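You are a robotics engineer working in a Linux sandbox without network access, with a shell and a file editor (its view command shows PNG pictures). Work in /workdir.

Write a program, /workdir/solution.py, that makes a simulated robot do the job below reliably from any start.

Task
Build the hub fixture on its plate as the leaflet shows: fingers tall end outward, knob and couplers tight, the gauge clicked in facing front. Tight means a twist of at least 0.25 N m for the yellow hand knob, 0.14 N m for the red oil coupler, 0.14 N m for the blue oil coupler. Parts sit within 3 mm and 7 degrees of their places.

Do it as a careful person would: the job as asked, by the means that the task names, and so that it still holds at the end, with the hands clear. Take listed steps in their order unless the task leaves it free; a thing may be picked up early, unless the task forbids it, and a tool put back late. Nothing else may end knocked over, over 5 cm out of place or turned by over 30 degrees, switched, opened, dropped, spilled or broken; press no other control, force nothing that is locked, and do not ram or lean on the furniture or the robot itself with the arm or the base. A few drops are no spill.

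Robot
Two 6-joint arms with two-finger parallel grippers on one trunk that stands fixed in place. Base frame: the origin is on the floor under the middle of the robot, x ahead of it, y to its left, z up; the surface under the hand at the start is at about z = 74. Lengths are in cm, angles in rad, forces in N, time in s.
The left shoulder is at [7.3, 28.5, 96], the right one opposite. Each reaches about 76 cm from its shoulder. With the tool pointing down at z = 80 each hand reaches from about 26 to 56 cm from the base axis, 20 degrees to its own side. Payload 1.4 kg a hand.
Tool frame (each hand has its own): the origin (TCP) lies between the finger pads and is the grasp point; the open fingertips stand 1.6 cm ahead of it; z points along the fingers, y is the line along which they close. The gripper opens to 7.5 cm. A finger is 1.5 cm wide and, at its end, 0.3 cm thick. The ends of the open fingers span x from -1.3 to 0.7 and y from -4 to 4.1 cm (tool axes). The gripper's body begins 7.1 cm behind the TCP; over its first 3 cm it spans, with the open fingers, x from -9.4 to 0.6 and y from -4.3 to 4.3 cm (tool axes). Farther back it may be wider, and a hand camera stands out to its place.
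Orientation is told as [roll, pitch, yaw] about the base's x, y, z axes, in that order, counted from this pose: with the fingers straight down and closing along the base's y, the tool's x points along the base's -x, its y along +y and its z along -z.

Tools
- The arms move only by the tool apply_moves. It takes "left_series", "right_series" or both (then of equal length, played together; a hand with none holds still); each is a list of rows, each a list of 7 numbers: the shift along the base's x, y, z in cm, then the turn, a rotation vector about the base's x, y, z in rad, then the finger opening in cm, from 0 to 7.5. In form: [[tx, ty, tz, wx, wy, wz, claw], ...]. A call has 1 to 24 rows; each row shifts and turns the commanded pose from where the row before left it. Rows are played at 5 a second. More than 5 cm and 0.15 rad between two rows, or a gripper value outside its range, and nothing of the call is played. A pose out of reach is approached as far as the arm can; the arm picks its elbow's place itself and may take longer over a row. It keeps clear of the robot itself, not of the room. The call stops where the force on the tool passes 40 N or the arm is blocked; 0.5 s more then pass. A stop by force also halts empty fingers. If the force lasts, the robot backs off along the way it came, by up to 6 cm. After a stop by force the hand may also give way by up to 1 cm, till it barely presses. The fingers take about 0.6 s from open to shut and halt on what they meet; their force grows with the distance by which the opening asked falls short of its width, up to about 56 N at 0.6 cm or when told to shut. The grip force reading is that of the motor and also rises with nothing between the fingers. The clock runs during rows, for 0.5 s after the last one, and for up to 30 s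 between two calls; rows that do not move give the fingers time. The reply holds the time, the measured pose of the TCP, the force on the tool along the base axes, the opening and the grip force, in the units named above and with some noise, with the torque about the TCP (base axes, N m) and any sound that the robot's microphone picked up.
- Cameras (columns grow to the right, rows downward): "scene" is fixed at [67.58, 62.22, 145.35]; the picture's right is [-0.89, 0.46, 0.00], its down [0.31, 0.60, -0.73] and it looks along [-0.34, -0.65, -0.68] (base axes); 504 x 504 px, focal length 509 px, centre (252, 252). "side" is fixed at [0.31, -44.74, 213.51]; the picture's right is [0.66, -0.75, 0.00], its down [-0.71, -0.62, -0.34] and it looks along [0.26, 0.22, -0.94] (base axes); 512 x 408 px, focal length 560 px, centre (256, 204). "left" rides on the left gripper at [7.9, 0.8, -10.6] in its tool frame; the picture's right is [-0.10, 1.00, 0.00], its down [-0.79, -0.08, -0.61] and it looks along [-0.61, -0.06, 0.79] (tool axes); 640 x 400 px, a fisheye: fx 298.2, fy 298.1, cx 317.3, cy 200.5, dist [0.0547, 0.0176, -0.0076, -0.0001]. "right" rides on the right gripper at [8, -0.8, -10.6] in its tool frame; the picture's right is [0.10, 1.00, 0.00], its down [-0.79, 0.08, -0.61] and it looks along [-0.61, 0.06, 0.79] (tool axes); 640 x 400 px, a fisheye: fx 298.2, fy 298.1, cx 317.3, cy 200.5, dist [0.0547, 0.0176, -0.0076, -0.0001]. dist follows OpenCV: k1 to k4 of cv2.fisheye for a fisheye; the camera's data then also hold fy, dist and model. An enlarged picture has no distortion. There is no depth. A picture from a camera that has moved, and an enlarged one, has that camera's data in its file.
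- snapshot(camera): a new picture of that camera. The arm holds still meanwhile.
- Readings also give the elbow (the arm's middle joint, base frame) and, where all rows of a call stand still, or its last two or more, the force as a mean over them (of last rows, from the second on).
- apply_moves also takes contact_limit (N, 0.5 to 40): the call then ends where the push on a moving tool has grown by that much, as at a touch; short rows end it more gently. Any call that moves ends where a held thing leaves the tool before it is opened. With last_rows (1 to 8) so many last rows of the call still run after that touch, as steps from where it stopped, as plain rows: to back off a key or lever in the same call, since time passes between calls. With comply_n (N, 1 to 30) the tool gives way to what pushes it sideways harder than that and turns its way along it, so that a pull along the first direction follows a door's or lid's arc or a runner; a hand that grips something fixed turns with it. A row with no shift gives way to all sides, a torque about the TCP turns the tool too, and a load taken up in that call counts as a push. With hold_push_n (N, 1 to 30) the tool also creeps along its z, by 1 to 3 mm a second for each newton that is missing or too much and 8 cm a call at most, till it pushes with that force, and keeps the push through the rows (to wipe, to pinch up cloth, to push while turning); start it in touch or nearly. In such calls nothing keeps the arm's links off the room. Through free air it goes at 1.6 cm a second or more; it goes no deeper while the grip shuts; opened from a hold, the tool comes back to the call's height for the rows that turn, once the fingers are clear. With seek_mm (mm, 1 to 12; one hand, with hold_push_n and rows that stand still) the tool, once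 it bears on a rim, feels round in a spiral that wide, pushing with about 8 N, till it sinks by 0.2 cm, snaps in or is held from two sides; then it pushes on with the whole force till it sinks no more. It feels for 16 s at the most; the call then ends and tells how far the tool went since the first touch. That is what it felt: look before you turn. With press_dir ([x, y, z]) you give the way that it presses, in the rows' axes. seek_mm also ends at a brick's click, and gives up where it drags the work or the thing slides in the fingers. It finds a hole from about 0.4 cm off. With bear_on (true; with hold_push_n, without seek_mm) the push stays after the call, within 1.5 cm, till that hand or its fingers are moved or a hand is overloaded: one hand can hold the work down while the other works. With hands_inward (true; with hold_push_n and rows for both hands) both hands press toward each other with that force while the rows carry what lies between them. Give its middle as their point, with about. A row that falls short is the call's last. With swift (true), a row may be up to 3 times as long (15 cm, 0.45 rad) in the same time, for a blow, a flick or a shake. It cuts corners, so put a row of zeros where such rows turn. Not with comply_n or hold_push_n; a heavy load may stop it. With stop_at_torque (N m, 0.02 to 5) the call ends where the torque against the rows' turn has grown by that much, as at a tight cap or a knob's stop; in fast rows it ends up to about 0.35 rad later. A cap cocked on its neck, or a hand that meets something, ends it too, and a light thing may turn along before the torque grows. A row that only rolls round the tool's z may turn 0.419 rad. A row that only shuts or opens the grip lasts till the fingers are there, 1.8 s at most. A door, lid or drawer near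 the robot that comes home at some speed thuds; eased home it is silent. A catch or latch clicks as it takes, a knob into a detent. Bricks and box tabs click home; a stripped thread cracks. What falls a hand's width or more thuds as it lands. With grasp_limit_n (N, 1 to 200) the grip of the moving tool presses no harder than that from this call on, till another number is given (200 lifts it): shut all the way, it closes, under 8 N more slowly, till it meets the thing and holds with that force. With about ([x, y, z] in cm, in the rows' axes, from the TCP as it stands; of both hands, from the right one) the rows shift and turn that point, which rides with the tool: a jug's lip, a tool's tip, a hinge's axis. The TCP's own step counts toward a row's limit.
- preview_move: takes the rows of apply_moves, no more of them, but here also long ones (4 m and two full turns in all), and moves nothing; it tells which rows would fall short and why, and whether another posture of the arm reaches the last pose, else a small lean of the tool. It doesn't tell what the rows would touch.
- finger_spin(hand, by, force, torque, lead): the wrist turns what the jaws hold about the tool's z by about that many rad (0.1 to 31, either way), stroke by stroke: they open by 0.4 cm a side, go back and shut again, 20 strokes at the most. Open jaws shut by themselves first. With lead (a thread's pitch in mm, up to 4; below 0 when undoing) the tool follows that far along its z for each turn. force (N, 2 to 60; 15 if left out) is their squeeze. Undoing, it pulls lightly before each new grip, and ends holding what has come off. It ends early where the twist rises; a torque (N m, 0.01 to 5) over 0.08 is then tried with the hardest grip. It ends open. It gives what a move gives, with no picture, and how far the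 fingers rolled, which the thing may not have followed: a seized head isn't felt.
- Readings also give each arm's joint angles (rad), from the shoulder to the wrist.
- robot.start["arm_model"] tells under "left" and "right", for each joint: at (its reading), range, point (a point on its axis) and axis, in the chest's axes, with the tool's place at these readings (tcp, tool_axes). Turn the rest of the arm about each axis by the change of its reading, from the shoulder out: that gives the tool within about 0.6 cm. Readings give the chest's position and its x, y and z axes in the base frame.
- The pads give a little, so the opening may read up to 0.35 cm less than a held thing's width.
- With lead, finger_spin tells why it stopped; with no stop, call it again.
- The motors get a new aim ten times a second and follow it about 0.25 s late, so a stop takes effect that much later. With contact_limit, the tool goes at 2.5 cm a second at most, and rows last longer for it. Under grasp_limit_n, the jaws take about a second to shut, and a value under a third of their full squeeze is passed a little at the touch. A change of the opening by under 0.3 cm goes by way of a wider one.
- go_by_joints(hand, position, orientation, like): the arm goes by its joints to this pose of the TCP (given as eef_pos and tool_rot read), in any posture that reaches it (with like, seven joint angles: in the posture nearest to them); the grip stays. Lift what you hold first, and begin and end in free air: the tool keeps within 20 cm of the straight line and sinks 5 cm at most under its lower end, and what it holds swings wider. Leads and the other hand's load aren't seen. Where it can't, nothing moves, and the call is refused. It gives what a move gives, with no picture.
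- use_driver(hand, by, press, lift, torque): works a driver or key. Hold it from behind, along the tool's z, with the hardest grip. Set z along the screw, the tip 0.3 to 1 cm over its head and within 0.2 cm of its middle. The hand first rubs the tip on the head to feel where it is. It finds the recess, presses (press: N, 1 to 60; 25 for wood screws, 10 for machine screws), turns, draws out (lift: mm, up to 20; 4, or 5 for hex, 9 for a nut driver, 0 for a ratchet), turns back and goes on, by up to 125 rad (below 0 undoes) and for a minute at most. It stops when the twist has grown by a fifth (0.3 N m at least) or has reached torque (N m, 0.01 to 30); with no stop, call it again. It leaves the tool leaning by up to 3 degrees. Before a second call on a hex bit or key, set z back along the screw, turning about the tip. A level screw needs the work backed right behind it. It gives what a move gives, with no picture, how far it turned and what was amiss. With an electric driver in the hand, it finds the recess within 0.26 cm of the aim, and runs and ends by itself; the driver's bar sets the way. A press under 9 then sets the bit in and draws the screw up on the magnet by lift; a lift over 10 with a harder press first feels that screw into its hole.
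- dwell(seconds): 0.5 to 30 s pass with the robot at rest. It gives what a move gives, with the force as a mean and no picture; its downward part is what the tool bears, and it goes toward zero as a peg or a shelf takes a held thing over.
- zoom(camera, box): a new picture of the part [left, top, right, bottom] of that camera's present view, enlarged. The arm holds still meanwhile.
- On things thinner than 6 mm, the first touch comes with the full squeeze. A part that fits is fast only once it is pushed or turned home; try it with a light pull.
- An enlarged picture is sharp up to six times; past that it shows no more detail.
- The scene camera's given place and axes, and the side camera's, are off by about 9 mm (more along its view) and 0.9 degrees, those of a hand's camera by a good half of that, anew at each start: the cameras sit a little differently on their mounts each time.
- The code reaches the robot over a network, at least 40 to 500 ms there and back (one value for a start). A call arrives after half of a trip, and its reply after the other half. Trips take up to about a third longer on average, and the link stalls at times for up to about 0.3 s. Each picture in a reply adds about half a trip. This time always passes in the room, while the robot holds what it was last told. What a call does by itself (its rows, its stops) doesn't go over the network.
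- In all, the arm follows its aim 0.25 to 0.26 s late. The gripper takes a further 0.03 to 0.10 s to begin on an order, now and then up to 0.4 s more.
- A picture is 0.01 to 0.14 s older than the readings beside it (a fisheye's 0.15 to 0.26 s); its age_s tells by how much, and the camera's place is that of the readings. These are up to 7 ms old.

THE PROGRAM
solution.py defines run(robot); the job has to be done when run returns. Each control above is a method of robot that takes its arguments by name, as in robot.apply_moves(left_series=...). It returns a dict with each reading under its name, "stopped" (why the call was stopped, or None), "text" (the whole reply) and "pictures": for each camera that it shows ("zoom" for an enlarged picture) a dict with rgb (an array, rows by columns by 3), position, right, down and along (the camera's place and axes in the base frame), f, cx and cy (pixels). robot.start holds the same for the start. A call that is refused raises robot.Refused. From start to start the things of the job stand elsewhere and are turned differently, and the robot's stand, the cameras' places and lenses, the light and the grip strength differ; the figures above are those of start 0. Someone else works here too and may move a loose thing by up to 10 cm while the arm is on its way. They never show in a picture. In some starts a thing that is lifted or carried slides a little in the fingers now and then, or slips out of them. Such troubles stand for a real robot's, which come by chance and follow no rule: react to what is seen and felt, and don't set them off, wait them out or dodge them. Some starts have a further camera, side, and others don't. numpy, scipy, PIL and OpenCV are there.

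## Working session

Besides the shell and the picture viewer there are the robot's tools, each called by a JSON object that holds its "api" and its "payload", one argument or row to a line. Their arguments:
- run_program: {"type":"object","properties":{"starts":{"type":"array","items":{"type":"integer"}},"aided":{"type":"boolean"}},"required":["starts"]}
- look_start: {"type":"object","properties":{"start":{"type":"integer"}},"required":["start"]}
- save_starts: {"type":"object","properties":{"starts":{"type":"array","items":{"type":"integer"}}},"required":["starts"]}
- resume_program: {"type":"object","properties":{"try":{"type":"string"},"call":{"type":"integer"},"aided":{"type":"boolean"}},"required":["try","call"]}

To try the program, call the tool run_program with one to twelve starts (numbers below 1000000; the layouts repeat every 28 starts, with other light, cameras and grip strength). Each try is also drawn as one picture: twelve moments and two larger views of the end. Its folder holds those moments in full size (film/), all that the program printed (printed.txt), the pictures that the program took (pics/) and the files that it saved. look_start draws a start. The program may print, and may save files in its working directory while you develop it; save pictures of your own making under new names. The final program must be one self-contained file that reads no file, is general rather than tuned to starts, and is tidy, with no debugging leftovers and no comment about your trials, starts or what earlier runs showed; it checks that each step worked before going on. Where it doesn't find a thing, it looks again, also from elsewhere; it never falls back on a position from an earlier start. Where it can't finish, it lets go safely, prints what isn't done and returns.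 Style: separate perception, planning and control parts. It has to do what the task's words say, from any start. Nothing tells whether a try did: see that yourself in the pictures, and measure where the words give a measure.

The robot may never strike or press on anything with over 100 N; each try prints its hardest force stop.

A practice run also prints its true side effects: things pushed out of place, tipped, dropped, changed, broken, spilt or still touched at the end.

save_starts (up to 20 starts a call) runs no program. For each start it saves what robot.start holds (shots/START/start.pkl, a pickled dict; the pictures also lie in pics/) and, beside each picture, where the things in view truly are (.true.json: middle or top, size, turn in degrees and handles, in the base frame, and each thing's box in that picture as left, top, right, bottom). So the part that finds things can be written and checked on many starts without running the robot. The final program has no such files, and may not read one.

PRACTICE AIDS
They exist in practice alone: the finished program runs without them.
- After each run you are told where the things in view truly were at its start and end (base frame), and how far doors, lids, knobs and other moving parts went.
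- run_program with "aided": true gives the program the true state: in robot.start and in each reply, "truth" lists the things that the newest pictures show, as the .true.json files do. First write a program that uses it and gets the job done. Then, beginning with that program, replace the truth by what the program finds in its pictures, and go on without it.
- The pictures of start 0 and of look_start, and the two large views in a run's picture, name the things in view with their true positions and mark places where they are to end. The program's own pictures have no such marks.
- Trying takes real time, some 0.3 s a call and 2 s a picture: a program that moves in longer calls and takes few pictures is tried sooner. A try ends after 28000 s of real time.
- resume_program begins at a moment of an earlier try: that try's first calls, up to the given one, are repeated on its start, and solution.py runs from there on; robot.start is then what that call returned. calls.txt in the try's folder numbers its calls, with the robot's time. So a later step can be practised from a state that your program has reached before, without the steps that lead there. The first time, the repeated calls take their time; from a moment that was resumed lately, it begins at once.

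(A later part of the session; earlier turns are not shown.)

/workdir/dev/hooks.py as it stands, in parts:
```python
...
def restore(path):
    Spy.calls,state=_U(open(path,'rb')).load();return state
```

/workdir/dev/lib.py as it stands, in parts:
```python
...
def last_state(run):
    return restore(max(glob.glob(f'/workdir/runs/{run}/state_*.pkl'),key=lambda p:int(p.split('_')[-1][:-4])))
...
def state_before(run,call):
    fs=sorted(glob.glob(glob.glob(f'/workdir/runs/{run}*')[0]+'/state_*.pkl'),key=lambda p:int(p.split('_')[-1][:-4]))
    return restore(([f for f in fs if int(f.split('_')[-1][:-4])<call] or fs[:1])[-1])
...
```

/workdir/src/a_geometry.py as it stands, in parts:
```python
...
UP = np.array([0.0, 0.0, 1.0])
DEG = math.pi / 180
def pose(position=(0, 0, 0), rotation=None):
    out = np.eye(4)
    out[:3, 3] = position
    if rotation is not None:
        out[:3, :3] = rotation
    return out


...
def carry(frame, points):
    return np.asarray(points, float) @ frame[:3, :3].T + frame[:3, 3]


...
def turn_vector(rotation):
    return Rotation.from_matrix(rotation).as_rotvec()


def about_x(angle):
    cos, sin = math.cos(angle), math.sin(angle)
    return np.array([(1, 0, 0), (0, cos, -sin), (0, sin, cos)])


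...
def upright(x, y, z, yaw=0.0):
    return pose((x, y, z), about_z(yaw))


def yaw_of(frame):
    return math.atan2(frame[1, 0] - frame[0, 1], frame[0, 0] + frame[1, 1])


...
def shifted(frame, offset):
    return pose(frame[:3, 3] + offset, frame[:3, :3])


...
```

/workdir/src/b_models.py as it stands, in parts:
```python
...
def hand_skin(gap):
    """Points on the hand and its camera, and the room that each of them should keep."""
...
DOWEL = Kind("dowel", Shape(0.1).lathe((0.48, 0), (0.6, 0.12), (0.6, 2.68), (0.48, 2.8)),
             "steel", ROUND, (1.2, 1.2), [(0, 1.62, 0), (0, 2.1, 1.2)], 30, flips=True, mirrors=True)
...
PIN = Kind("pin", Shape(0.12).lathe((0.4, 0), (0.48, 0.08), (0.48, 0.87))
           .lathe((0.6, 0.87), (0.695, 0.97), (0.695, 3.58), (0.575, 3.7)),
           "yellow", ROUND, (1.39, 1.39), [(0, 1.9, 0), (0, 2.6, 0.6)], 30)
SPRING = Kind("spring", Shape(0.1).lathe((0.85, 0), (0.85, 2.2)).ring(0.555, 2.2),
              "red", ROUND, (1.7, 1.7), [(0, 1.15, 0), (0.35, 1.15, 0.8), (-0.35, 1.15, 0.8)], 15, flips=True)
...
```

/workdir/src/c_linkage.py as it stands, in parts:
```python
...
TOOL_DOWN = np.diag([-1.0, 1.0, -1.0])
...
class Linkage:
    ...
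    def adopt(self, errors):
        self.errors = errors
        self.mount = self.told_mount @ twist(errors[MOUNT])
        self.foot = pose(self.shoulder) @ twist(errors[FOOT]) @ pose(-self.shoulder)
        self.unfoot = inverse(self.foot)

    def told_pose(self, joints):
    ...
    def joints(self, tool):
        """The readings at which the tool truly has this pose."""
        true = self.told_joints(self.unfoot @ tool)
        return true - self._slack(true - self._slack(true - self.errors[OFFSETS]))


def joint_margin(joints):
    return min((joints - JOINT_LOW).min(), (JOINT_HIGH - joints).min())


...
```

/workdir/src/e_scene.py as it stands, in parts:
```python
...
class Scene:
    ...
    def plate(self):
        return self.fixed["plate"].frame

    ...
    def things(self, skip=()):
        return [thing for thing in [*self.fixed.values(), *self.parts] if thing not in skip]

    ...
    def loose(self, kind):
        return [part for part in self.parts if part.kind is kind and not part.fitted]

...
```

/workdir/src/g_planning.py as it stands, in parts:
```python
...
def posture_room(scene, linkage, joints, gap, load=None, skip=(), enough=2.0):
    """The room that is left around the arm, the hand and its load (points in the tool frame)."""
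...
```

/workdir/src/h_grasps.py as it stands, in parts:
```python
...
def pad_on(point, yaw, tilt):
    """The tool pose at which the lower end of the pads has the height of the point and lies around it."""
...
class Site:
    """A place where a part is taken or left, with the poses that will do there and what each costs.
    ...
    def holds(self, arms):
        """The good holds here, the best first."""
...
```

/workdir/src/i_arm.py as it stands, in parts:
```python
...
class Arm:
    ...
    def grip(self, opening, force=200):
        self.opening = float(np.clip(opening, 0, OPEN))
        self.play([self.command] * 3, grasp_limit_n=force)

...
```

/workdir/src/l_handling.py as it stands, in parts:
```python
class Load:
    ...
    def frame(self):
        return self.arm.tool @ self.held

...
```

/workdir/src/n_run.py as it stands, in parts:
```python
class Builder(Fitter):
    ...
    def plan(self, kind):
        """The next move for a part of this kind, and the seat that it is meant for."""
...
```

```bash
cd /workdir/w; cat > p1.py <<'EOF'
exec(open('../dev/lib.py').read())
import re
out=pickle.load(open('../runs/043_start62/probe.pkl','rb'))
print(collections.Counter(re.sub(r'[\d.]+ (cm|rad)','#',o[3]) for o in out).most_common(12))
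L=last_state('041_start62').arms[0].linkage;L.adopt(0*L.errors)
rows=[]
for tool,d,gap,t in out:
    m=re.match(r"right hand would fall short: row 3 \(row 3: the arm would meet the robot's body; short by ([\d.]+) cm and ([\d.]+) rad",t)
    if m and float(m[2])<0.02: rows.append((shifted(tool,float(m[1])*d),d,gap,1))
    elif t.startswith('every'): rows.append((tool,d,gap,0))
pickle.dump(rows,open('beamrows.pkl','wb'))
print(len(rows),sum(r[3] for r in rows))
import matplotlib
EOF
python p1.py 2>&1 | tail -8; ls ../shots/6; python - <<'EOF'
import pickle,numpy as np
s=pickle.load(open('/workdir/shots/6/start.pkl','rb'))
print({k:v for k,v in s.items() if k not in('pictures','text')})
EOF
```

```text
[("right hand would fall short: row 3 (row 3: the arm would meet the robot's body; short by # and #; no clear posture reaches the last pose from here)", 531), ('right hand would fall short: row 1, 3 (row 1: joint 4 at its end (1 is at the shoulder); short by # and #; no clear posture reaches the last pose from here)', 41), ("right hand would fall short: row 2, 3 (row 2: the arm would meet the robot's body; short by # and #; no clear posture reaches the last pose from here)", 12), ('right hand would fall short: row 1, 2, 3 (row 1: joint 4 at its end (1 is at the shoulder); short by # and #; no clear posture reaches the last pose from here)', 8), ('right hand would fall short: row 1, 2, 3 (row 1: joint 6 at its end (1 is at the shoulder); short by # and #; no clear posture reaches the last pose from here)', 7), ('every row is in reach', 3), ("right hand would fall short: row 3 (row 3: the arm would meet the robot's body; short by # and #; no clear posture reaches the last pose from here; it does with the tool turned by [0.087, 0.244, -0.052] rad about the base axes)", 2), ("right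 hand would fall short: row 3 (row 3: the arm would meet the robot's body; short by # and #; no clear posture reaches the last pose from here; it does with the tool turned by [0.105, 0.506, 0.0] rad about the base axes)", 2), ("right hand would fall short: row 3 (row 3: the arm would meet the robot's body; short by # and #; no clear posture reaches the last pose from here; it does with the tool turned by [-0.157, 0.506, 0.0] rad about the base axes)", 2), ("right hand would fall short: row 3 (row 3: the arm would meet the robot's body; short by # and #; no clear posture reaches the last pose from here; it does with the tool turned by [-0.175, 0.175, -0.052] rad about the base axes)", 2), ("right hand would fall short: row 3 (row 3: the arm would meet the robot's body; short by # and #; no clear posture reaches the last pose from here; it does with the tool turned by [-0.314, 0.419, 0.0] rad about the base axes)", 2), ("right hand would fall short: row 3 (row 3: the arm would meet the robot's body; short by # and #; no clear posture reaches the last pose from here; it does with the tool turned by [-0.175, 0.192, -0.035] rad about the base axes)", 1)]
613 610
Traceback (most recent call last):
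  File "/workdir/w/p1.py", line 13, in <module>
    import matplotlib
ModuleNotFoundError: No module named 'matplotlib'
pics
start.pkl
{'stopped': None, 't': 0.0, 'left_eef_pos': [30.83, 30.16, 100.62], 'left_tool_rot': [0.0, -0.014, -0.002], 'left_ft_force': [-0.7, -0.5, -0.5], 'left_wrist_torque': [0.02, 0.02, -0.04], 'left_finger_gap': 7.49, 'left_finger_force': 0.1, 'left_joint angles': [-0.005, 0.068, 0.0, 1.649, 1.412, 1.571, -0.007], 'left_elbow': [9.84, 30.13, 122.53], 'right_eef_pos': [30.78, -35.99, 100.63], 'right_tool_rot': [0.009, -0.002, 0.013], 'right_ft_force': [0.7, 1.0, -0.3], 'right_wrist_torque': [-0.01, 0.01, -0.02], 'right_finger_gap': 7.5, 'right_finger_force': 0.1, 'right_joint angles': [-0.206, 0.101, 0.0, 1.614, 1.426, 1.562, -0.218], 'right_elbow': [10.7, -30.85, 122.43], 'chest position': [-0.0, -0.01, 96.01], 'chest axes': [[1.0, 0.0, 0.0], [0.0, 1.0, 0.0], [0.0, 0.0, 1.0]], 'arm_model': {'left': {'at': [-0.00471, 0.06754, 0.0, 1.64881, 1.41127, 1.57027, -0.00698], 'range': [[-2.58309, 3.01942], [-1.53589, 2.05949], [0.0, 0.0], [0.03491, 3.05433], [-1.53589, 1.53589], [0.03491, 3.10669], [-2.05949, 2.05949]], 'point': [[6.0, 30.0, -4.09], [8.0, 30.01, 0.0], [8.0, 30.01, 0.0], [9.78, 30.02, 26.34], [34.89, 30.13, 28.72], [38.95, 30.16, 21.38], [35.05, 30.14, 17.79]], 'axis': [[0.0, 0.0, -1.0], [-0.0047, 1.0, 0.0], [0.0, 0.0, 0.0], [-0.0047, 1.0, 0.0], [-0.0047, 1.0, 0.0], [0.9999, 0.0047, 0.0139], [-0.0139, 0.0004, 0.9999]], 'slides': [False, False, False, False, False, False, False], 'tcp': [30.83, 30.14, 4.63], 'tool_axes': [[-0.9999, 0.0023, -0.0139], [0.0023, 1.0, -0.0003], [0.0139, -0.0004, -0.9999]]}, 'right': {'at': [-0.2056, 0.10105, 0.0, 1.61408, 1.42646, 1.5612, -0.21782], 'range': [[-2.58309, 3.01942], [-1.53589, 2.05949], [0.0, 0.0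], [0.03491, 3.05433], [-1.53589, 1.53589], [0.03491, 3.10669], [-2.05949, 2.05949]], 'point': [[6.0, -30.0, -4.09], [7.96, -30.41, 0.0], [7.96, -30.41, 0.0], [10.56, -30.95, 26.27], [35.14, -36.07, 28.68], [39.01, -36.88, 21.28], [35.15, -36.04, 17.75]], 'axis': [[0.0, 0.0, 1.0], [0.2041, 0.979, 0.0], [0.0, 0.0, 0.0], [0.2041, 0.979, 0.0], [0.2041, 0.979, 0.0], [-0.979, 0.2041, -0.0001], [0.002, 0.0093, -1.0]], 'slides': [False, False, False, False, False, False, False], 'tcp': [30.78, -35.98, 4.64], 'tool_axes': [[-0.9999, -0.0123, -0.0022], [-0.0123, 0.9999, 0.0093], [0.002, 0.0093, -1.0]]}}}
```

View /workdir/runs/043_start62/film.png

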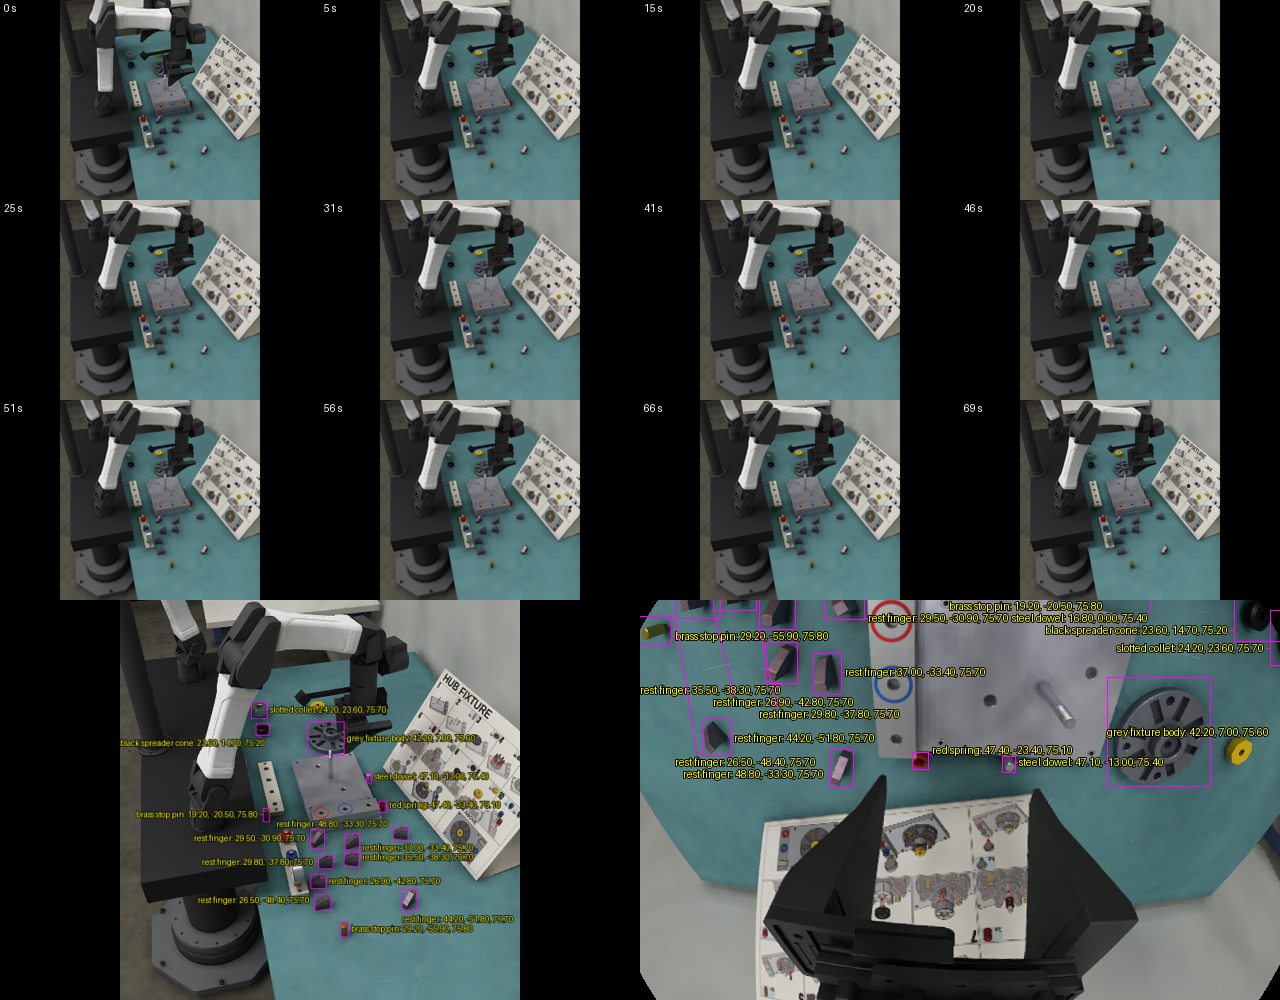

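```bash
cd /workdir/w; cat > p2.py <<'EOF'
exec(open('../dev/lib.py').read())
from scipy.optimize import least_squares
rows=[r for r in pickle.load(open('beamrows.pkl','rb')) if r[3]]
def dist(P,edge,top,bot,half=42.5):
    d=np.stack([P[:,0]-edge,P[:,2]-top,bot-P[:,2],np.abs(P[:,1])-half],1)
    return np.linalg.norm(np.maximum(d,0),axis=1)+np.minimum(d.max(1),0)
P=[carry(t,hand_skin(g)[0]) for t,d,g,_ in rows]
def res(p): return np.array([dist(x,*p[:3],p[4]).min()-p[3] for x in P])
r=res([16.5,85.3,80.5,0,42.5]);print(np.percentile(r,[1,5,25,50,75,95,99]))
f=least_squares(res,[16.5,85.3,80.5,0.5,42.5],loss='soft_l1',f_scale=0.3);print(f.x,np.percentile(f.fun,[1,5,25,50,75,95,99]))
# where on hand
groups=collections.defaultdict(list)
for (t,d,g,_),x,e in zip(rows,P,r):
    q=hand_skin(g)[0][dist(x,16.5,85.3,80.5).argmin()]
    k=('cam' if q[0]>2 else 'wrist' if q[2]<-11.4 else 'body' if q[2]<-6.8 else 'finger', 'back' if q[0]<-7 else 'front' if q[0]>-1 else 'mid', 'side' if abs(q[1])>2.5 else 'c',g)
    groups[k].append(e)
for k in sorted(groups): print(k,len(groups[k]),np.percentile(groups[k],[5,25,50,75,95]).round(2))
EOF
python p2.py
```

```text
Still running in the background as job /tmp/bash_jobs.1000/9e29450c1a87 (pid 9018).
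```

```bash
cat /tmp/bash_jobs.1000/9e29450c1a87/stdout; top -bn1 | head -12
```

```text
top - 00:16:32 up  7:55,  0 users,  load average: 1.11, 0.95, 0.91
Tasks: 74 total, 2 running, 72 sleep, 0 d-sleep, 0 stopped, 0 zombie
%Cpu(s): 41.8 us,  1.8 sy,  0.0 ni, 36.4 id,  1.8 wa,  0.0 hi,  0.0 si, 18.2 st 
MiB Mem :   3987.3 total,   3451.2 free,    474.0 used,    303.3 buff/cache     
MiB Swap:      0.0 total,      0.0 free,      0.0 used.   3513.3 avail Mem 

  PID USER      PR  NI    VIRT    RES    SHR S  %CPU  %MEM     TIME+ COMMAND
 9021 agent     20   0  588540 157504  52236 R  81.4   3.9   9:20.60 python3.13
   38 root      20   0       0      0      0 S   4.5   0.0   0:04.07 kcompactd0
    1 root      10 -10   70184  14608   9632 S   0.0   0.4   3:10.69 process_a+
    2 root      20   0       0      0      0 S   0.0   0.0   0:00.01 kthreadd
    3 root      20   0       0      0      0 S   0.0   0.0   0:00.00 pool_work+
```

```bash
kill -- -$(cat /tmp/bash_jobs.1000/9e29450c1a87/pid); cd /workdir/w; cat > p2.py <<'EOF'
exec(open('../dev/lib.py').read())
rows=[r for r in pickle.load(open('beamrows.pkl','rb')) if r[3]]
def dist(P,edge,top,bot,half=42.5):
    d=np.stack([P[:,0]-edge,P[:,2]-top,bot-P[:,2],np.abs(P[:,1])-half],1)
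    return np.linalg.norm(np.maximum(d,0),axis=1)+np.minimum(d.max(1),0)
groups=collections.defaultdict(list);R=[]
for t,d,g,_ in rows:
    S=hand_skin(g)[0][::3];x=carry(t,S);D=dist(x,16.5,85.3,80.5);q=S[D.argmin()];w=x[D.argmin()]
    k=('cam' if q[0]>2 else 'wrist' if q[2]<-11.4 else 'body' if q[2]<-6.8 else 'finger', 'back' if q[0]<-7 else 'front' if q[0]>-1 else 'mid', 'side' if abs(q[1])>2.5 else 'c',g)
    groups[k].append(D.min());R.append((D.min(),*w))
for k in sorted(groups): print(k,len(groups[k]),np.percentile(groups[k],[5,25,50,75,95]).round(2))
R=np.array(R)
for lo in range(-50,10,6):
    s=R[(R[:,2]>lo)&(R[:,2]<lo+6)];print(lo,len(s),np.percentile(s[:,0],[5,25,50,75,95]).round(2) if len(s) else '')
for lo in range(76,92,2):
    s=R[(R[:,3]>lo)&(R[:,3]<lo+2)];print(lo,len(s),np.percentile(s[:,0],[5,25,50,75,95]).round(2) if len(s) else '')
EOF
timeout 100 python -u p2.py
```

```text
('body', 'back', 'c', 3.0) 1 [-0.14 -0.14 -0.14 -0.14 -0.14]
('body', 'back', 'side', 3.0) 55 [-0.81 -0.    1.2   1.5   2.11]
('body', 'back', 'side', 7.0) 5 [-0.76 -0.62  0.8   0.84  1.16]
('body', 'front', 'c', 3.0) 1 [0.02 0.02 0.02 0.02 0.02]
('body', 'front', 'c', 7.0) 1 [0.38 0.38 0.38 0.38 0.38]
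('body', 'front', 'side', 3.0) 80 [0.29 0.96 1.58 1.73 1.94]
('body', 'front', 'side', 7.0) 2 [0.05 0.12 0.21 0.29 0.37]
('body', 'mid', 'side', 3.0) 6 [-0.04  0.39  1.76  2.02  2.1 ]
('cam', 'front', 'c', 3.0) 71 [-1.06 -0.23 -0.03  0.39  1.1 ]
('cam', 'front', 'c', 7.0) 19 [-1.21 -0.71 -0.17  0.26  0.79]
('finger', 'back', 'c', 3.0) 1 [1.18 1.18 1.18 1.18 1.18]
('finger', 'back', 'side', 3.0) 15 [1.11 1.8  2.15 2.26 2.37]
('finger', 'back', 'side', 7.0) 11 [-0.22 -0.08  0.    0.04  0.45]
('finger', 'front', 'c', 3.0) 126 [0.32 0.9  1.08 1.3  3.32]
('finger', 'front', 'side', 3.0) 92 [0.24 0.62 1.1  1.5  1.95]
('finger', 'front', 'side', 7.0) 75 [-0.15  0.02  0.17  0.92  1.21]
('finger', 'mid', 'c', 3.0) 24 [0.37 1.14 1.34 1.72 1.88]
('finger', 'mid', 'side', 3.0) 9 [1.18 1.67 2.05 2.13 2.24]
('finger', 'mid', 'side', 7.0) 16 [-0.11  0.02  0.45  0.62  1.32]
-50 5 [1.74 1.77 1.87 2.2  2.57]
-44 92 [-0.23  0.37  1.01  1.47  2.23]
-38 46 [-0.16  0.14  0.78  1.44  1.92]
-32 26 [-0.14  0.49  1.16  1.61  3.97]
-26 56 [-0.21  0.41  1.08  1.66  2.34]
-20 64 [-0.53  0.19  0.93  1.49  1.88]
-14 106 [-0.75  0.14  0.87  1.18  1.9 ]
-8 89 [-0.93  0.3   0.92  1.38  2.07]
-2 70 [-0.54  0.33  0.92  1.26  1.9 ]
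4 48 [-0.26  0.02  1.03  1.47  1.96]
76 0 
78 16 [0.62 0.83 0.99 1.21 1.62]
80 109 [-0.64 -0.03  0.52  1.09  1.55]
82 111 [-1.06 -0.14  0.14  1.35  1.83]
84 219 [-0.41  0.27  0.77  1.63  2.13]
86 146 [0.84 0.98 1.17 1.46 2.19]
88 6 [3.23 3.42 3.78 4.31 4.49]
90 3 [4.83 4.97 5.13 5.3  5.43]
```

```bash
cd /workdir/w; sed -i 's/S=hand_skin(g)\[0\]\[::3\]/g=7.5;S=hand_skin(g)[0][::3]/' p2.py; cat >> p2.py <<'EOF'
for p in [(16.5,85.3,80.5),(16,85.3,80.5),(16,86,80.5),(16,86,81),(16,86,82),(15,86,82),(15,87,82),(15.5,86.5,81.5),(15.5,86,80)]:
    S=hand_skin(7.5)[0][::5]
    e=np.array([dist(carry(t,S),*p).min() for t,d,g,_ in rows]);print(p,np.percentile(e,[5,25,50,75,95]).round(2))
EOF
timeout 100 python -u p2.py
```

```text
('body', 'back', 'c', 7.5) 1 [-0.14 -0.14 -0.14 -0.14 -0.14]
('body', 'back', 'side', 7.5) 41 [-0.88 -0.54 -0.36 -0.2   0.07]
('body', 'front', 'c', 7.5) 5 [0.1  0.39 0.51 0.62 0.75]
('body', 'front', 'side', 7.5) 89 [-0.5  -0.31 -0.23 -0.1   0.14]
('body', 'mid', 'side', 7.5) 2 [-0.04 -0.04 -0.04 -0.04 -0.04]
('cam', 'front', 'c', 7.5) 74 [-1.15 -0.59 -0.1   0.34  0.81]
('finger', 'back', 'side', 7.5) 39 [-0.3  -0.05  0.15  0.46  0.78]
('finger', 'front', 'side', 7.5) 302 [-0.35 -0.07  0.26  0.96  1.33]
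('finger', 'mid', 'side', 7.5) 57 [-0.29 -0.1   0.21  0.42  0.69]
-50 0 
-44 87 [-0.39 -0.04  0.27  0.8   1.43]
-38 62 [-0.6  -0.22  0.02  0.35  1.17]
-32 26 [-0.45 -0.32 -0.07  0.42  1.63]
-26 45 [-0.38 -0.22 -0.04  0.27  1.16]
-20 72 [-0.47 -0.22  0.02  0.58  1.12]
-14 101 [-0.69 -0.24  0.06  0.7   1.04]
-8 95 [-0.92 -0.24 -0.03  0.45  1.08]
-2 66 [-0.59 -0.23 -0.05  0.47  1.02]
4 50 [-0.5  -0.18 -0.01  0.57  1.22]
76 0 
78 6 [0.62 0.64 0.73 0.82 0.93]
80 121 [-0.61 -0.27 -0.01  0.18  0.44]
82 120 [-1.03 -0.39 -0.22 -0.06  0.12]
84 254 [-0.38 -0.2  -0.01  0.37  0.69]
86 100 [0.79 0.92 1.04 1.18 1.37]
88 6 [3.23 3.42 3.72 4.28 4.49]
90 3 [4.82 4.9  4.99 5.23 5.42]
(16.5, 85.3, 80.5) [-0.41 -0.16  0.06  0.57  1.31]
(16, 85.3, 80.5) [0.05 0.31 0.5  0.87 1.35]
(16, 86, 80.5) [-0.1   0.22  0.39  0.54  0.89]
(16, 86, 81) [-0.1   0.23  0.4   0.56  1.  ]
(16, 86, 82) [-0.07  0.25  0.42  0.61  1.52]
(15, 86, 82) [0.28 0.78 1.24 1.46 2.24]
(15, 87, 82) [-0.6   0.12  1.11  1.43  2.19]
(15.5, 86.5, 81.5) [-0.22  0.22  0.7   0.95  1.56]
(15.5, 86, 80) [0.13 0.56 0.76 0.92 1.13]
```

```bash
cd /workdir/w; cat > p3.py <<'EOF'
exec(open('../dev/lib.py').read())
def dist(P,edge=16,top=86,bot=80.5,half=42.5):
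    d=np.stack([P[:,0]-edge,P[:,2]-top,bot-P[:,2],np.abs(P[:,1])-half],1)
    return np.linalg.norm(np.maximum(d,0),axis=1)+np.minimum(d.max(1),0)
for run,calls,kind in (('041_start62',(106,111,121),DOWEL),('041_start50',(314,318,323,327),PIN)):
  for c in calls:
    b=state_before(run,c);mv,_=b.plan(kind);h=mv.take;L=h.arm.linkage;tool=h.frame@h.grip.tool
    print(run,c,h.opening,'yaw',yaw_of(tool@pose(rotation=TOOL_DOWN))/DEG,'told-true',(L.told_pose(L.joints(tool))-tool)[:3,3],turn_vector(L.told_pose(L.joints(tool))[:3,:3]@tool[:3,:3].T)/DEG)
    for up in (5.5,4,3,2,1,0):
        t=L.told_pose(L.joints(shifted(tool,up*UP)));print('  ',up,[round(dist(carry(t,hand_skin(g)[0])).min(),2) for g in (3.0,7.5)],'true',round(dist(carry(shifted(tool,up*UP),hand_skin(3.0)[0])).min(),2))
EOF
timeout 250 python -u p3.py
```

```text
041_start62 106 3.0 yaw -0.013671024511243303 told-true [ 0.658 -0.159  0.687] [1.736 1.987 0.433]
   5.5 [np.float64(-1.6), np.float64(-1.62)] true -1.68
   4 [np.float64(-1.03), np.float64(-1.04)] true -1.01
   3 [np.float64(-0.57), np.float64(-0.58)] true -0.57
   2 [np.float64(-0.11), np.float64(-0.13)] true -0.08
   1 [np.float64(0.47), np.float64(0.42)] true 0.36
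   0 [np.float64(1.08), np.float64(1.02)] true 0.98
041_start62 111 3.0 yaw -0.01853978650067094 told-true [ 0.576 -0.273  0.575] [1.198 1.99  0.878]
   5.5 [np.float64(-0.98), np.float64(-1.02)] true -1.25
   4 [np.float64(-0.63), np.float64(-0.66)] true -0.76
   3 [np.float64(-0.29), np.float64(-0.32)] true -0.43
   2 [np.float64(0.11), np.float64(0.05)] true -0.03
   1 [np.float64(0.6), np.float64(0.55)] true 0.35
   0 [np.float64(1.07), np.float64(1.02)] true 0.86
041_start62 121 3.0 yaw -0.024655432295029926 told-true [ 0.621 -0.205  0.644] [1.54  1.994 0.616]
   5.5 [np.float64(-1.33), np.float64(-1.35)] true -1.5
   4 [np.float64(-0.81), np.float64(-0.83)] true -0.91
   3 [np.float64(-0.39), np.float64(-0.41)] true -0.51
   2 [np.float64(0.02), np.float64(0.0)] true -0.08
   1 [np.float64(0.57), np.float64(0.52)] true 0.4
   0 [np.float64(1.13), np.float64(1.08)] true 0.98
041_start50 314 3.19 yaw 14.998495254358243 told-true [0.116 0.647 0.11 ] [ 1.18   0.479 -1.775]
   5.5 [np.float64(2.42), np.float64(1.91)] true 2.18
   4 [np.float64(2.06), np.float64(1.62)] true 1.75
   3 [np.float64(1.85), np.float64(1.38)] true 1.55
   2 [np.float64(1.73), np.float64(1.22)] true 1.38
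   1 [np.float64(1.35), np.float64(1.1)] true 1.24
   0 [np.float64(0.33), np.float64(0.33)] true 0.24
041_start50 318 3.19 yaw 30.00000023399453 told-true [0.011 0.589 0.098] [ 0.85   0.569 -1.86 ]
   5.5 [np.float64(2.24), np.float64(1.19)] true 2.11
   4 [np.float64(2.1), np.float64(0.93)] true 1.99
   3 [np.float64(1.76), np.float64(0.83)] true 1.57
   2 [np.float64(1.64), np.float64(0.61)] true 1.46
   1 [np.float64(1.58), np.float64(0.57)] true 1.35
   0 [np.float64(1.51), np.float64(0.57)] true 1.31
041_start50 323 3.19 yaw -15.00332615463601 told-true [0.203 0.632 0.122] [ 1.193  0.325 -1.844]
   5.5 [np.float64(2.4), np.float64(1.7)] true 2.26
   4 [np.float64(1.96), np.float64(1.34)] true 1.83
   3 [np.float64(1.75), np.float64(1.11)] true 1.63
   2 [np.float64(1.59), np.float64(1.01)] true 1.46
   1 [np.float64(1.46), np.float64(0.89)] true 1.25
   0 [np.float64(0.44), np.float64(0.44)] true 0.25
041_start50 327 3.19 yaw -14.99999547598559 told-true [0.174 0.544 0.128] [ 0.827  0.447 -1.965]
   5.5 [np.float64(2.89), np.float64(2.24)] true 2.8
   4 [np.float64(2.81), np.float64(2.08)] true 2.72
   3 [np.float64(2.59), np.float64(1.94)] true 2.49
   2 [np.float64(2.52), np.float64(1.87)] true 2.44
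   1 [np.float64(2.48), np.float64(1.87)] true 2.38
   0 [np.float64(2.41), np.float64(1.87)] true 2.21
```

```bash
cd /workdir/w; cat > p4.py <<'EOF'
exec(open('../dev/lib.py').read())
rows=[r for r in pickle.load(open('beamrows.pkl','rb')) if r[3]]
def dist(P,edge=16,top=86,bot=80.5,half=42.5):
    d=np.stack([P[:,0]-edge,P[:,2]-top,bot-P[:,2],np.abs(P[:,1])-half],1)
    return np.linalg.norm(np.maximum(d,0),axis=1)+np.minimum(d.max(1),0)
S=hand_skin(7.5)[0][::2]
for t,d,g,_ in rows:
    x=carry(t,S);D=dist(x)
    if D.min()>0.95:
        r=np.hypot(x[:,0]-6,x[:,1]+30);k=r.argmin();j=D.argmin()
        print(t[:3,3].round(1),'beam %.1f at'%D.min(),x[j].round(1),S[j].round(1),'axis %.1f at'%r[k],x[k].round(1),S[k].round(1))
b=state_before('041_start50',314)
for c,up in ((314,5.5),(318,4.6),(323,5.5),(327,0)):
    b=state_before('041_start50',c);mv,_=b.plan(PIN);h=mv.take;L=h.arm.linkage;tool=h.frame@h.grip.tool
    t=L.told_pose(L.joints(shifted(tool,up*UP)));S=hand_skin(3.0)[0];x=carry(t,S);r=np.hypot(x[:,0]-6,x[:,1]+30);k=r.argmin()
    print(c,L.joints(shifted(tool,up*UP)),'axis %.1f at'%r[k],x[k].round(1),S[k].round(1))
EOF
timeout 250 python -u p4.py
```

```text
[27.8 -6.3 77.2] beam 1.4 at [17.4  1.3 81. ] [-9.4  4.3 -8.7] axis 26.7 at [21.6 -8.3 82.5] [ 0.6  6.2 -5.6]
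[ 14.9 -21.5  91.5] beam 3.7 at [ 11.4 -20.   89.7] [0.2 3.8 1.8] axis 2.7 at [  8.5 -29.  103.9] [ 10.3   2.1 -11.8]
[26.6 -0.8 77.2] beam 1.4 at [17.2  4.9 79.7] [-7.1  6.2 -6.2] axis 31.6 at [20.4 -1.9 81.9] [ 0.6  6.1 -4.9]
[ 16.4 -37.8  90.2] beam 2.5 at [ 13.8 -40.6  88.5] [ 0.2 -3.8  1.8] axis 4.4 at [  9.6 -32.6 103.3] [ 10.3   0.  -11.8]
[ 19.  -40.8  90.7] beam 3.3 at [ 16.7 -43.8  88.9] [ 0.2 -3.8  1.8] axis 4.9 at [ 10.  -32.9 100.9] [ 10.3   0.7 -11.8]
[ 16.3 -33.4  91.8] beam 4.1 at [ 14.8 -36.9  90.1] [ 0.2 -3.8  1.8] axis 3.1 at [  9.  -30.8 105.5] [ 10.3   0.7 -11.8]
[26.4 -4.1 77.2] beam 1.3 at [17.1  1.9 79.8] [-7.1  6.2 -6.2] axis 28.7 at [20.1 -5.  81.9] [ 0.6  6.1 -4.9]
[ 25.6 -12.5  77.1] beam 1.2 at [17.  -7.2 79.9] [-5.6  6.3 -6.2] axis 21.6 at [ 19.2 -12.9  81.7] [ 0.6  6.1 -4.9]
[ 17.2 -29.7  91.6] beam 3.8 at [ 15.8 -26.1  89.8] [0.2 3.8 1.8] axis 3.0 at [  9.  -29.7 105. ] [ 10.3   2.1 -11.8]
[ 18.7 -30.8  88.5] beam 1.0 at [ 14.9 -30.   87. ] [-1.3 -3.8  0.8] axis 5.9 at [ 11.5 -32.1  93.4] [-0.2 -6.2 -6.2]
[ 16.1 -41.5  77.3] beam 1.1 at [ 16.8 -43.2  85. ] [ 0.6 -1.  -7.9] axis 8.3 at [ 11.7 -36.   91.5] [ 10.3   2.1 -11.8]
[27.6  0.1 77.2] beam 1.2 at [16.6  6.4 79.4] [-9.4  5.7 -6.8] axis 32.1 at [21.7 -2.1 81.9] [ 0.6  6.1 -4.9]
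[ 21.6 -22.1  86.3] beam 2.3 at [ 18.1 -19.2  86.8] [ 0.6  4.4 -0.6] axis 4.9 at [ 10.8 -28.9  95.6] [ 10.3   2.1 -11.8]
[ 27.3 -10.8  77.2] beam 1.3 at [17.3 -2.5 81. ] [-9.4  4.3 -8.7] axis 23.1 at [ 21.  -12.4  82.5] [ 0.6  6.2 -5.6]
[ 15.6 -40.5  77.2] beam 1.2 at [ 17.1 -43.1  84.7] [ 0.6 -1.7 -7.9] axis 8.9 at [ 12.1 -36.5  92.1] [ 10.3   2.1 -11.8]
[ 17.8 -38.   90.5] beam 2.7 at [ 15.1 -40.7  88.7] [ 0.2 -3.8  1.8] axis 4.3 at [  9.4 -32.7 102.7] [ 10.3  -1.4 -11.8]
[ 20.  -25.3  77.4] beam 1.1 at [ 12.  -29.8  87.1] [ 8.8 -2.1 -9.8] axis 4.2 at [ 10.1 -28.9  89. ] [ 10.3  -0.7 -11.8]
[ 18.1 -36.7  91.9] beam 4.3 at [ 16.5 -33.2  90.3] [ 0.2 -3.8  1.8] axis 6.6 at [ 10.3 -35.   96.3] [-2.5 -6.3 -6.2]
[ 20.1 -28.2  77.4] beam 1.3 at [ 11.5 -30.5  87.3] [ 8.8 -2.1 -9.8] axis 4.0 at [ 10.  -29.9  89.3] [ 10.3  -1.4 -11.8]
[ 14.3 -20.6  89.4] beam 1.6 at [ 10.6 -19.6  87.6] [0.2 3.8 1.8] axis 3.1 at [  9.1 -29.9 101.1] [ 10.3   2.1 -11.8]
[30.  -4.5 77. ] beam 1.0 at [16.8 -4.1 79.9] [  5.2  -0.6 -12.4] axis 25.8 at [16.4 -6.3 91. ] [ -3.6  -2.9 -19. ]
[ 18.2 -38.9  90.7] beam 2.9 at [ 15.6 -41.7  88.9] [ 0.2 -3.8  1.8] axis 4.4 at [  9.3 -32.8 102.2] [ 10.3  -1.4 -11.8]
[ 15.1 -24.7  92.5] beam 4.8 at [ 12.8 -21.7  90.8] [0.2 3.8 1.8] axis 3.1 at [  8.6 -28.3 106.3] [ 10.3   0.  -11.8]
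314 [ 0.507 -0.212  2.611  0.605  1.587  0.277] axis 4.9 at [  9.  -26.1  93.7] [ 10.3  -2.1 -11.8]
318 [ 0.532 -0.045  2.504  0.684  1.553  0.041] axis 6.2 at [ 11.3 -26.9  94.9] [ 10.3  -0.7 -11.8]
323 [ 0.454 -0.22   2.616  0.64   1.643  0.746] axis 10.3 at [  9.1 -20.2  94.6] [  9.4  -2.1 -12.5]
327 [0.374 0.089 2.625 0.43  1.553 0.67 ] axis 10.4 at [  9.9 -20.4  90.4] [ 10.3  -2.1 -11.8]
```

```bash
cd /workdir/w; cat > p5.py <<'EOF'
exec(open('../dev/lib.py').read())
for run,kind in (('041_start49',SPRING),('041_start69',PIN)):
    fs=sorted(glob.glob(f'/workdir/runs/{run}/state_*.pkl'),key=lambda p:int(p.split('_')[-1][:-4]))
    for f in (fs[0],fs[len(fs)//2],fs[-3]):
        b=restore(f);sc=b.scene
        print(f,'plate',sc.plate[:3,3],'leaflet',sc.fixed['leaflet'].frame[:3,3],yaw_of(sc.fixed['leaflet'].frame)/DEG)
        for p in sc.loose(kind):
            for lee in (0.03,0.3):
                hs=Site(sc,kind,p.frame,part=p,leeway=lee).holds(b.arms)
                print('  ',p.frame[:3,3],lee,len(hs),[(h.arm.side,round(h.cost,1),round(math.acos(-(h.frame@h.grip.tool)[2,2])/DEG)) for h in hs[:3]])
    print([(p.kind.name,p.frame[:2,3].round(1)) for p in restore(fs[0]).scene.parts])
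EOF
timeout 280 python -u p5.py
```

```text
/workdir/runs/041_start49/state_79.pkl plate [58.873  9.228 76.   ] leaflet [77.87  -2.278 74.   ] 1.9824758184285862
   [70.049  6.67  73.995] 0.03 0 []
   [70.049  6.67  73.995] 0.3 0 []
/workdir/runs/041_start49/state_324.pkl plate [58.873  9.228 76.   ] leaflet [77.87  -2.278 74.   ] 1.9824758184285862
   [70.049  6.67  73.995] 0.03 0 []
   [70.049  6.67  73.995] 0.3 0 []
/workdir/runs/041_start49/state_556.pkl plate [58.873  9.228 76.   ] leaflet [77.87  -2.278 74.   ] 1.9824758184285862
   [70.049  6.67  73.995] 0.03 0 []
   [70.049  6.67  73.995] 0.3 0 []
[('red coupler', array([ 44. , -10.2])), ('blue coupler', array([ 44. , -16.3])), ('gauge', array([ 44. , -22.4])), ('pin', array([47.6, 27.8])), ('cone', array([53.3, 36.5])), ('body', array([64.4, 30. ])), ('collet', array([47.5, 15.8])), ('spring', array([70. ,  6.7])), ('finger', array([ 61.9, -13.5])), ('dowel', array([72.4, -6.3])), ('knob', array([46.8, 44.9])), ('dowel', array([45.7, 23.3])), ('pin', array([47.2, -1.4])), ('finger', array([44.7, -5.1])), ('finger', array([ 62.5, -20.6])), ('finger', array([ 53.4, -16.1])), ('finger', array([49.7, -9.8])), ('finger', array([ 53.5, -26.7])), ('finger', array([ 49.9, -21.8])), ('finger', array([ 63.2, -31.7]))]
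/workdir/runs/041_start69/state_82.pkl plate [58.662  7.605 76.   ] leaflet [75.426 -2.305 74.   ] -5.391775959092902
   [47.829 18.686 73.993] 0.03 44 [('left', np.float64(0.0), 0), ('left', np.float64(0.0), 8), ('left', np.float64(0.1), 16)]
   [47.829 18.686 73.993] 0.3 46 [('left', np.float64(0.0), 0), ('left', np.float64(0.0), 8), ('left', np.float64(0.1), 16)]
   [69.224  0.55  73.999] 0.03 0 []
   [69.224  0.55  73.999] 0.3 1 [('left', np.float64(6.0), 55)]
/workdir/runs/041_start69/state_359.pkl plate [58.662  7.605 76.   ] leaflet [75.426 -2.305 74.   ] -5.391775959092902
   [47.829 18.686 73.993] 0.03 44 [('left', np.float64(0.0), 0), ('left', np.float64(0.0), 8), ('left', np.float64(0.1), 16)]
   [47.829 18.686 73.993] 0.3 46 [('left', np.float64(0.0), 0), ('left', np.float64(0.0), 8), ('left', np.float64(0.1), 16)]
   [69.224  0.55  73.999] 0.03 0 []
   [69.224  0.55  73.999] 0.3 0 []
/workdir/runs/041_start69/state_634.pkl plate [58.662  7.605 76.   ] leaflet [75.426 -2.305 74.   ] -5.391775959092902
   [69.224  0.55  73.999] 0.03 0 []
   [69.224  0.55  73.999] 0.3 0 []
[('red coupler', array([ 43.3, -11.5])), ('blue coupler', array([ 43.2, -17.6])), ('gauge', array([ 43. , -23.7])), ('pin', array([47.8, 18.7])), ('cone', array([50.3, 40. ])), ('body', array([59.1, 27.2])), ('dowel', array([46.1,  5.6])), ('pin', array([69.2,  0.6])), ('finger', array([ 53.6, -11.7])), ('knob', array([74.2, 27.1])), ('spring', array([40.1, 30.3])), ('collet', array([38., 18.])), ('dowel', array([38.2,  9.6])), ('finger', array([ 50.1, -23.7])), ('finger', array([ 49.6, -18.6])), ('finger', array([ 55.1, -17.4])), ('finger', array([ 56.2, -23.6])), ('finger', array([ 65.4, -12.3])), ('finger', array([ 63.3, -22.3])), ('finger', array([ 61.9, -35.3]))]
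```

```bash
cd /workdir; python - <<'EOF'
import cv2,numpy as np
a=[cv2.imread(f'runs/041_start{s}/film.png') for s in (49,69)]
cv2.imwrite('w/a.png',np.hstack([x[600:,:640] for x in a]))
EOF
```

```text
(no output)
```

View /workdir/w/a.png

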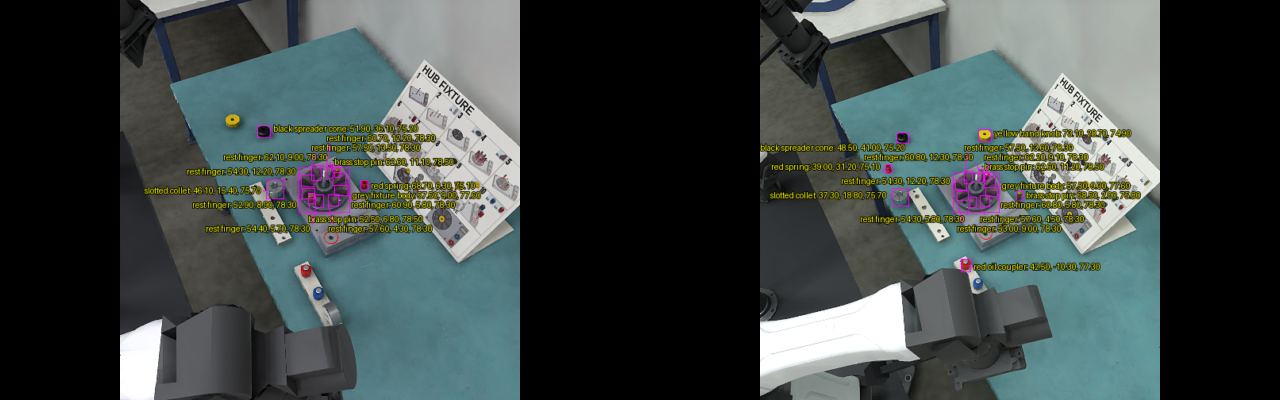

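```bash
cd /workdir/w; cat > p6.py <<'EOF'
exec(open('../dev/lib.py').read())
for run,kind in (('041_start49',SPRING),('041_start69',PIN)):
    fs=sorted(glob.glob(f'/workdir/runs/{run}/state_*.pkl'),key=lambda p:int(p.split('_')[-1][:-4]))
    for f in (fs[0],fs[-3]):
        b=restore(f);sc=b.scene;p=max(sc.loose(kind),key=lambda p:p.frame[0,3]);res=[]
        for arm in b.arms:
          L=arm.linkage
          for yaw,tilt,roll,z in itertools.product(range(-90,91,10),range(30,76,5),(0,-12,12,-24,24),(1.15,1.5) if kind is SPRING else (2.0,2.8)):
            t=pose(p.frame[:3,3])@upright(0,0,z+0.6,yaw*DEG)@pose(rotation=about_x(roll*DEG))@pad_on((0,0,-0.6),0,tilt*DEG)
            j=L.joints(t);m=joint_margin(j)
            if m<0.0: continue
            r=posture_room(sc,L,j,kind.widths[0]+0.8,skip=[p],enough=1)
            if r>-0.8:
                who=min(((posture_room(sc,L,j,kind.widths[0]+0.8,skip=sc.things([x]),enough=1),x.kind.name if x.kind else [k for k,v in sc.fixed.items() if v is x][0]) for x in sc.things([p]) if np.linalg.norm(x.middle-p.middle)<25))
                res.append((round(r,2),arm.side,yaw,tilt,roll,z,round(m,2),who[1]))
        print(f,len(res))
        for roll in (0,12,24):
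            for x in sorted([x for x in res if abs(x[4])==roll],reverse=True)[:4]: print('  ',*x)
EOF
timeout 500 python -u p6.py
```

```text
/workdir/runs/041_start49/state_79.pkl 57
   -0.04 left 0 50 0 1.5 0.12 plate
   -0.04 left -30 50 0 1.5 0.25 plate
   -0.04 left -40 50 0 1.5 0.12 plate
   -0.39 left 0 50 0 1.15 0.12 plate
   0.44 left 10 45 -12 1.5 0.01 plate
   0.4 left -40 45 12 1.5 0.09 plate
   0.38 left 10 45 -12 1.15 0.01 plate
   0.31 left -50 45 12 1.5 0.01 plate
   0.27 left 30 40 -24 1.5 0.1 plate
   0.19 left -50 40 24 1.5 0.16 plate
   0.19 left -60 40 24 1.5 0.18 plate
   0.19 left -70 40 24 1.5 0.1 plate
/workdir/runs/041_start49/state_556.pkl 10
   -0.79 left -60 50 12 1.5 0.1 finger
   -0.4 left -60 40 24 1.5 0.18 finger
   -0.6 left -60 40 24 1.15 0.18 finger
   -0.71 left -70 45 24 1.5 0.26 finger
   -0.72 left 30 45 -24 1.5 0.26 finger
/workdir/runs/041_start69/state_82.pkl 73
   -0.13 left -10 55 0 2.8 0.2 plate
   -0.13 left -20 55 0 2.8 0.29 plate
   -0.31 right 10 55 0 2.8 0.13 plate
   0.82 left 0 50 -12 2.8 0.04 plate
   0.82 left -10 50 -12 2.8 0.1 plate
   0.34 right 60 55 -12 2.8 0.09 finger
   0.02 left 0 50 -12 2.0 0.04 plate
   1 left 0 45 -24 2.8 0.09 dowel
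   0.96 right -10 45 24 2.8 0.04 plate
   0.89 right 0 45 24 2.8 0.02 plate
   0.86 left 10 45 -24 2.8 0.12 plate
/workdir/runs/041_start69/state_634.pkl 35
   -0.31 right 10 55 0 2.8 0.13 plate
   0.41 right 60 55 -12 2.8 0.09 plate
   0.23 right 60 55 -12 2.0 0.09 plate
   0.03 right 60 60 -12 2.8 0.27 body
   -0.55 right 10 50 12 2.8 0.02 plate
   0.6 right 70 50 -24 2.8 0.17 plate
   0.55 right 70 55 -24 2.8 0.29 plate
   0.42 right 80 55 -24 2.8 0.0 plate
   0.39 right 60 55 -24 2.8 0.4 plate
```

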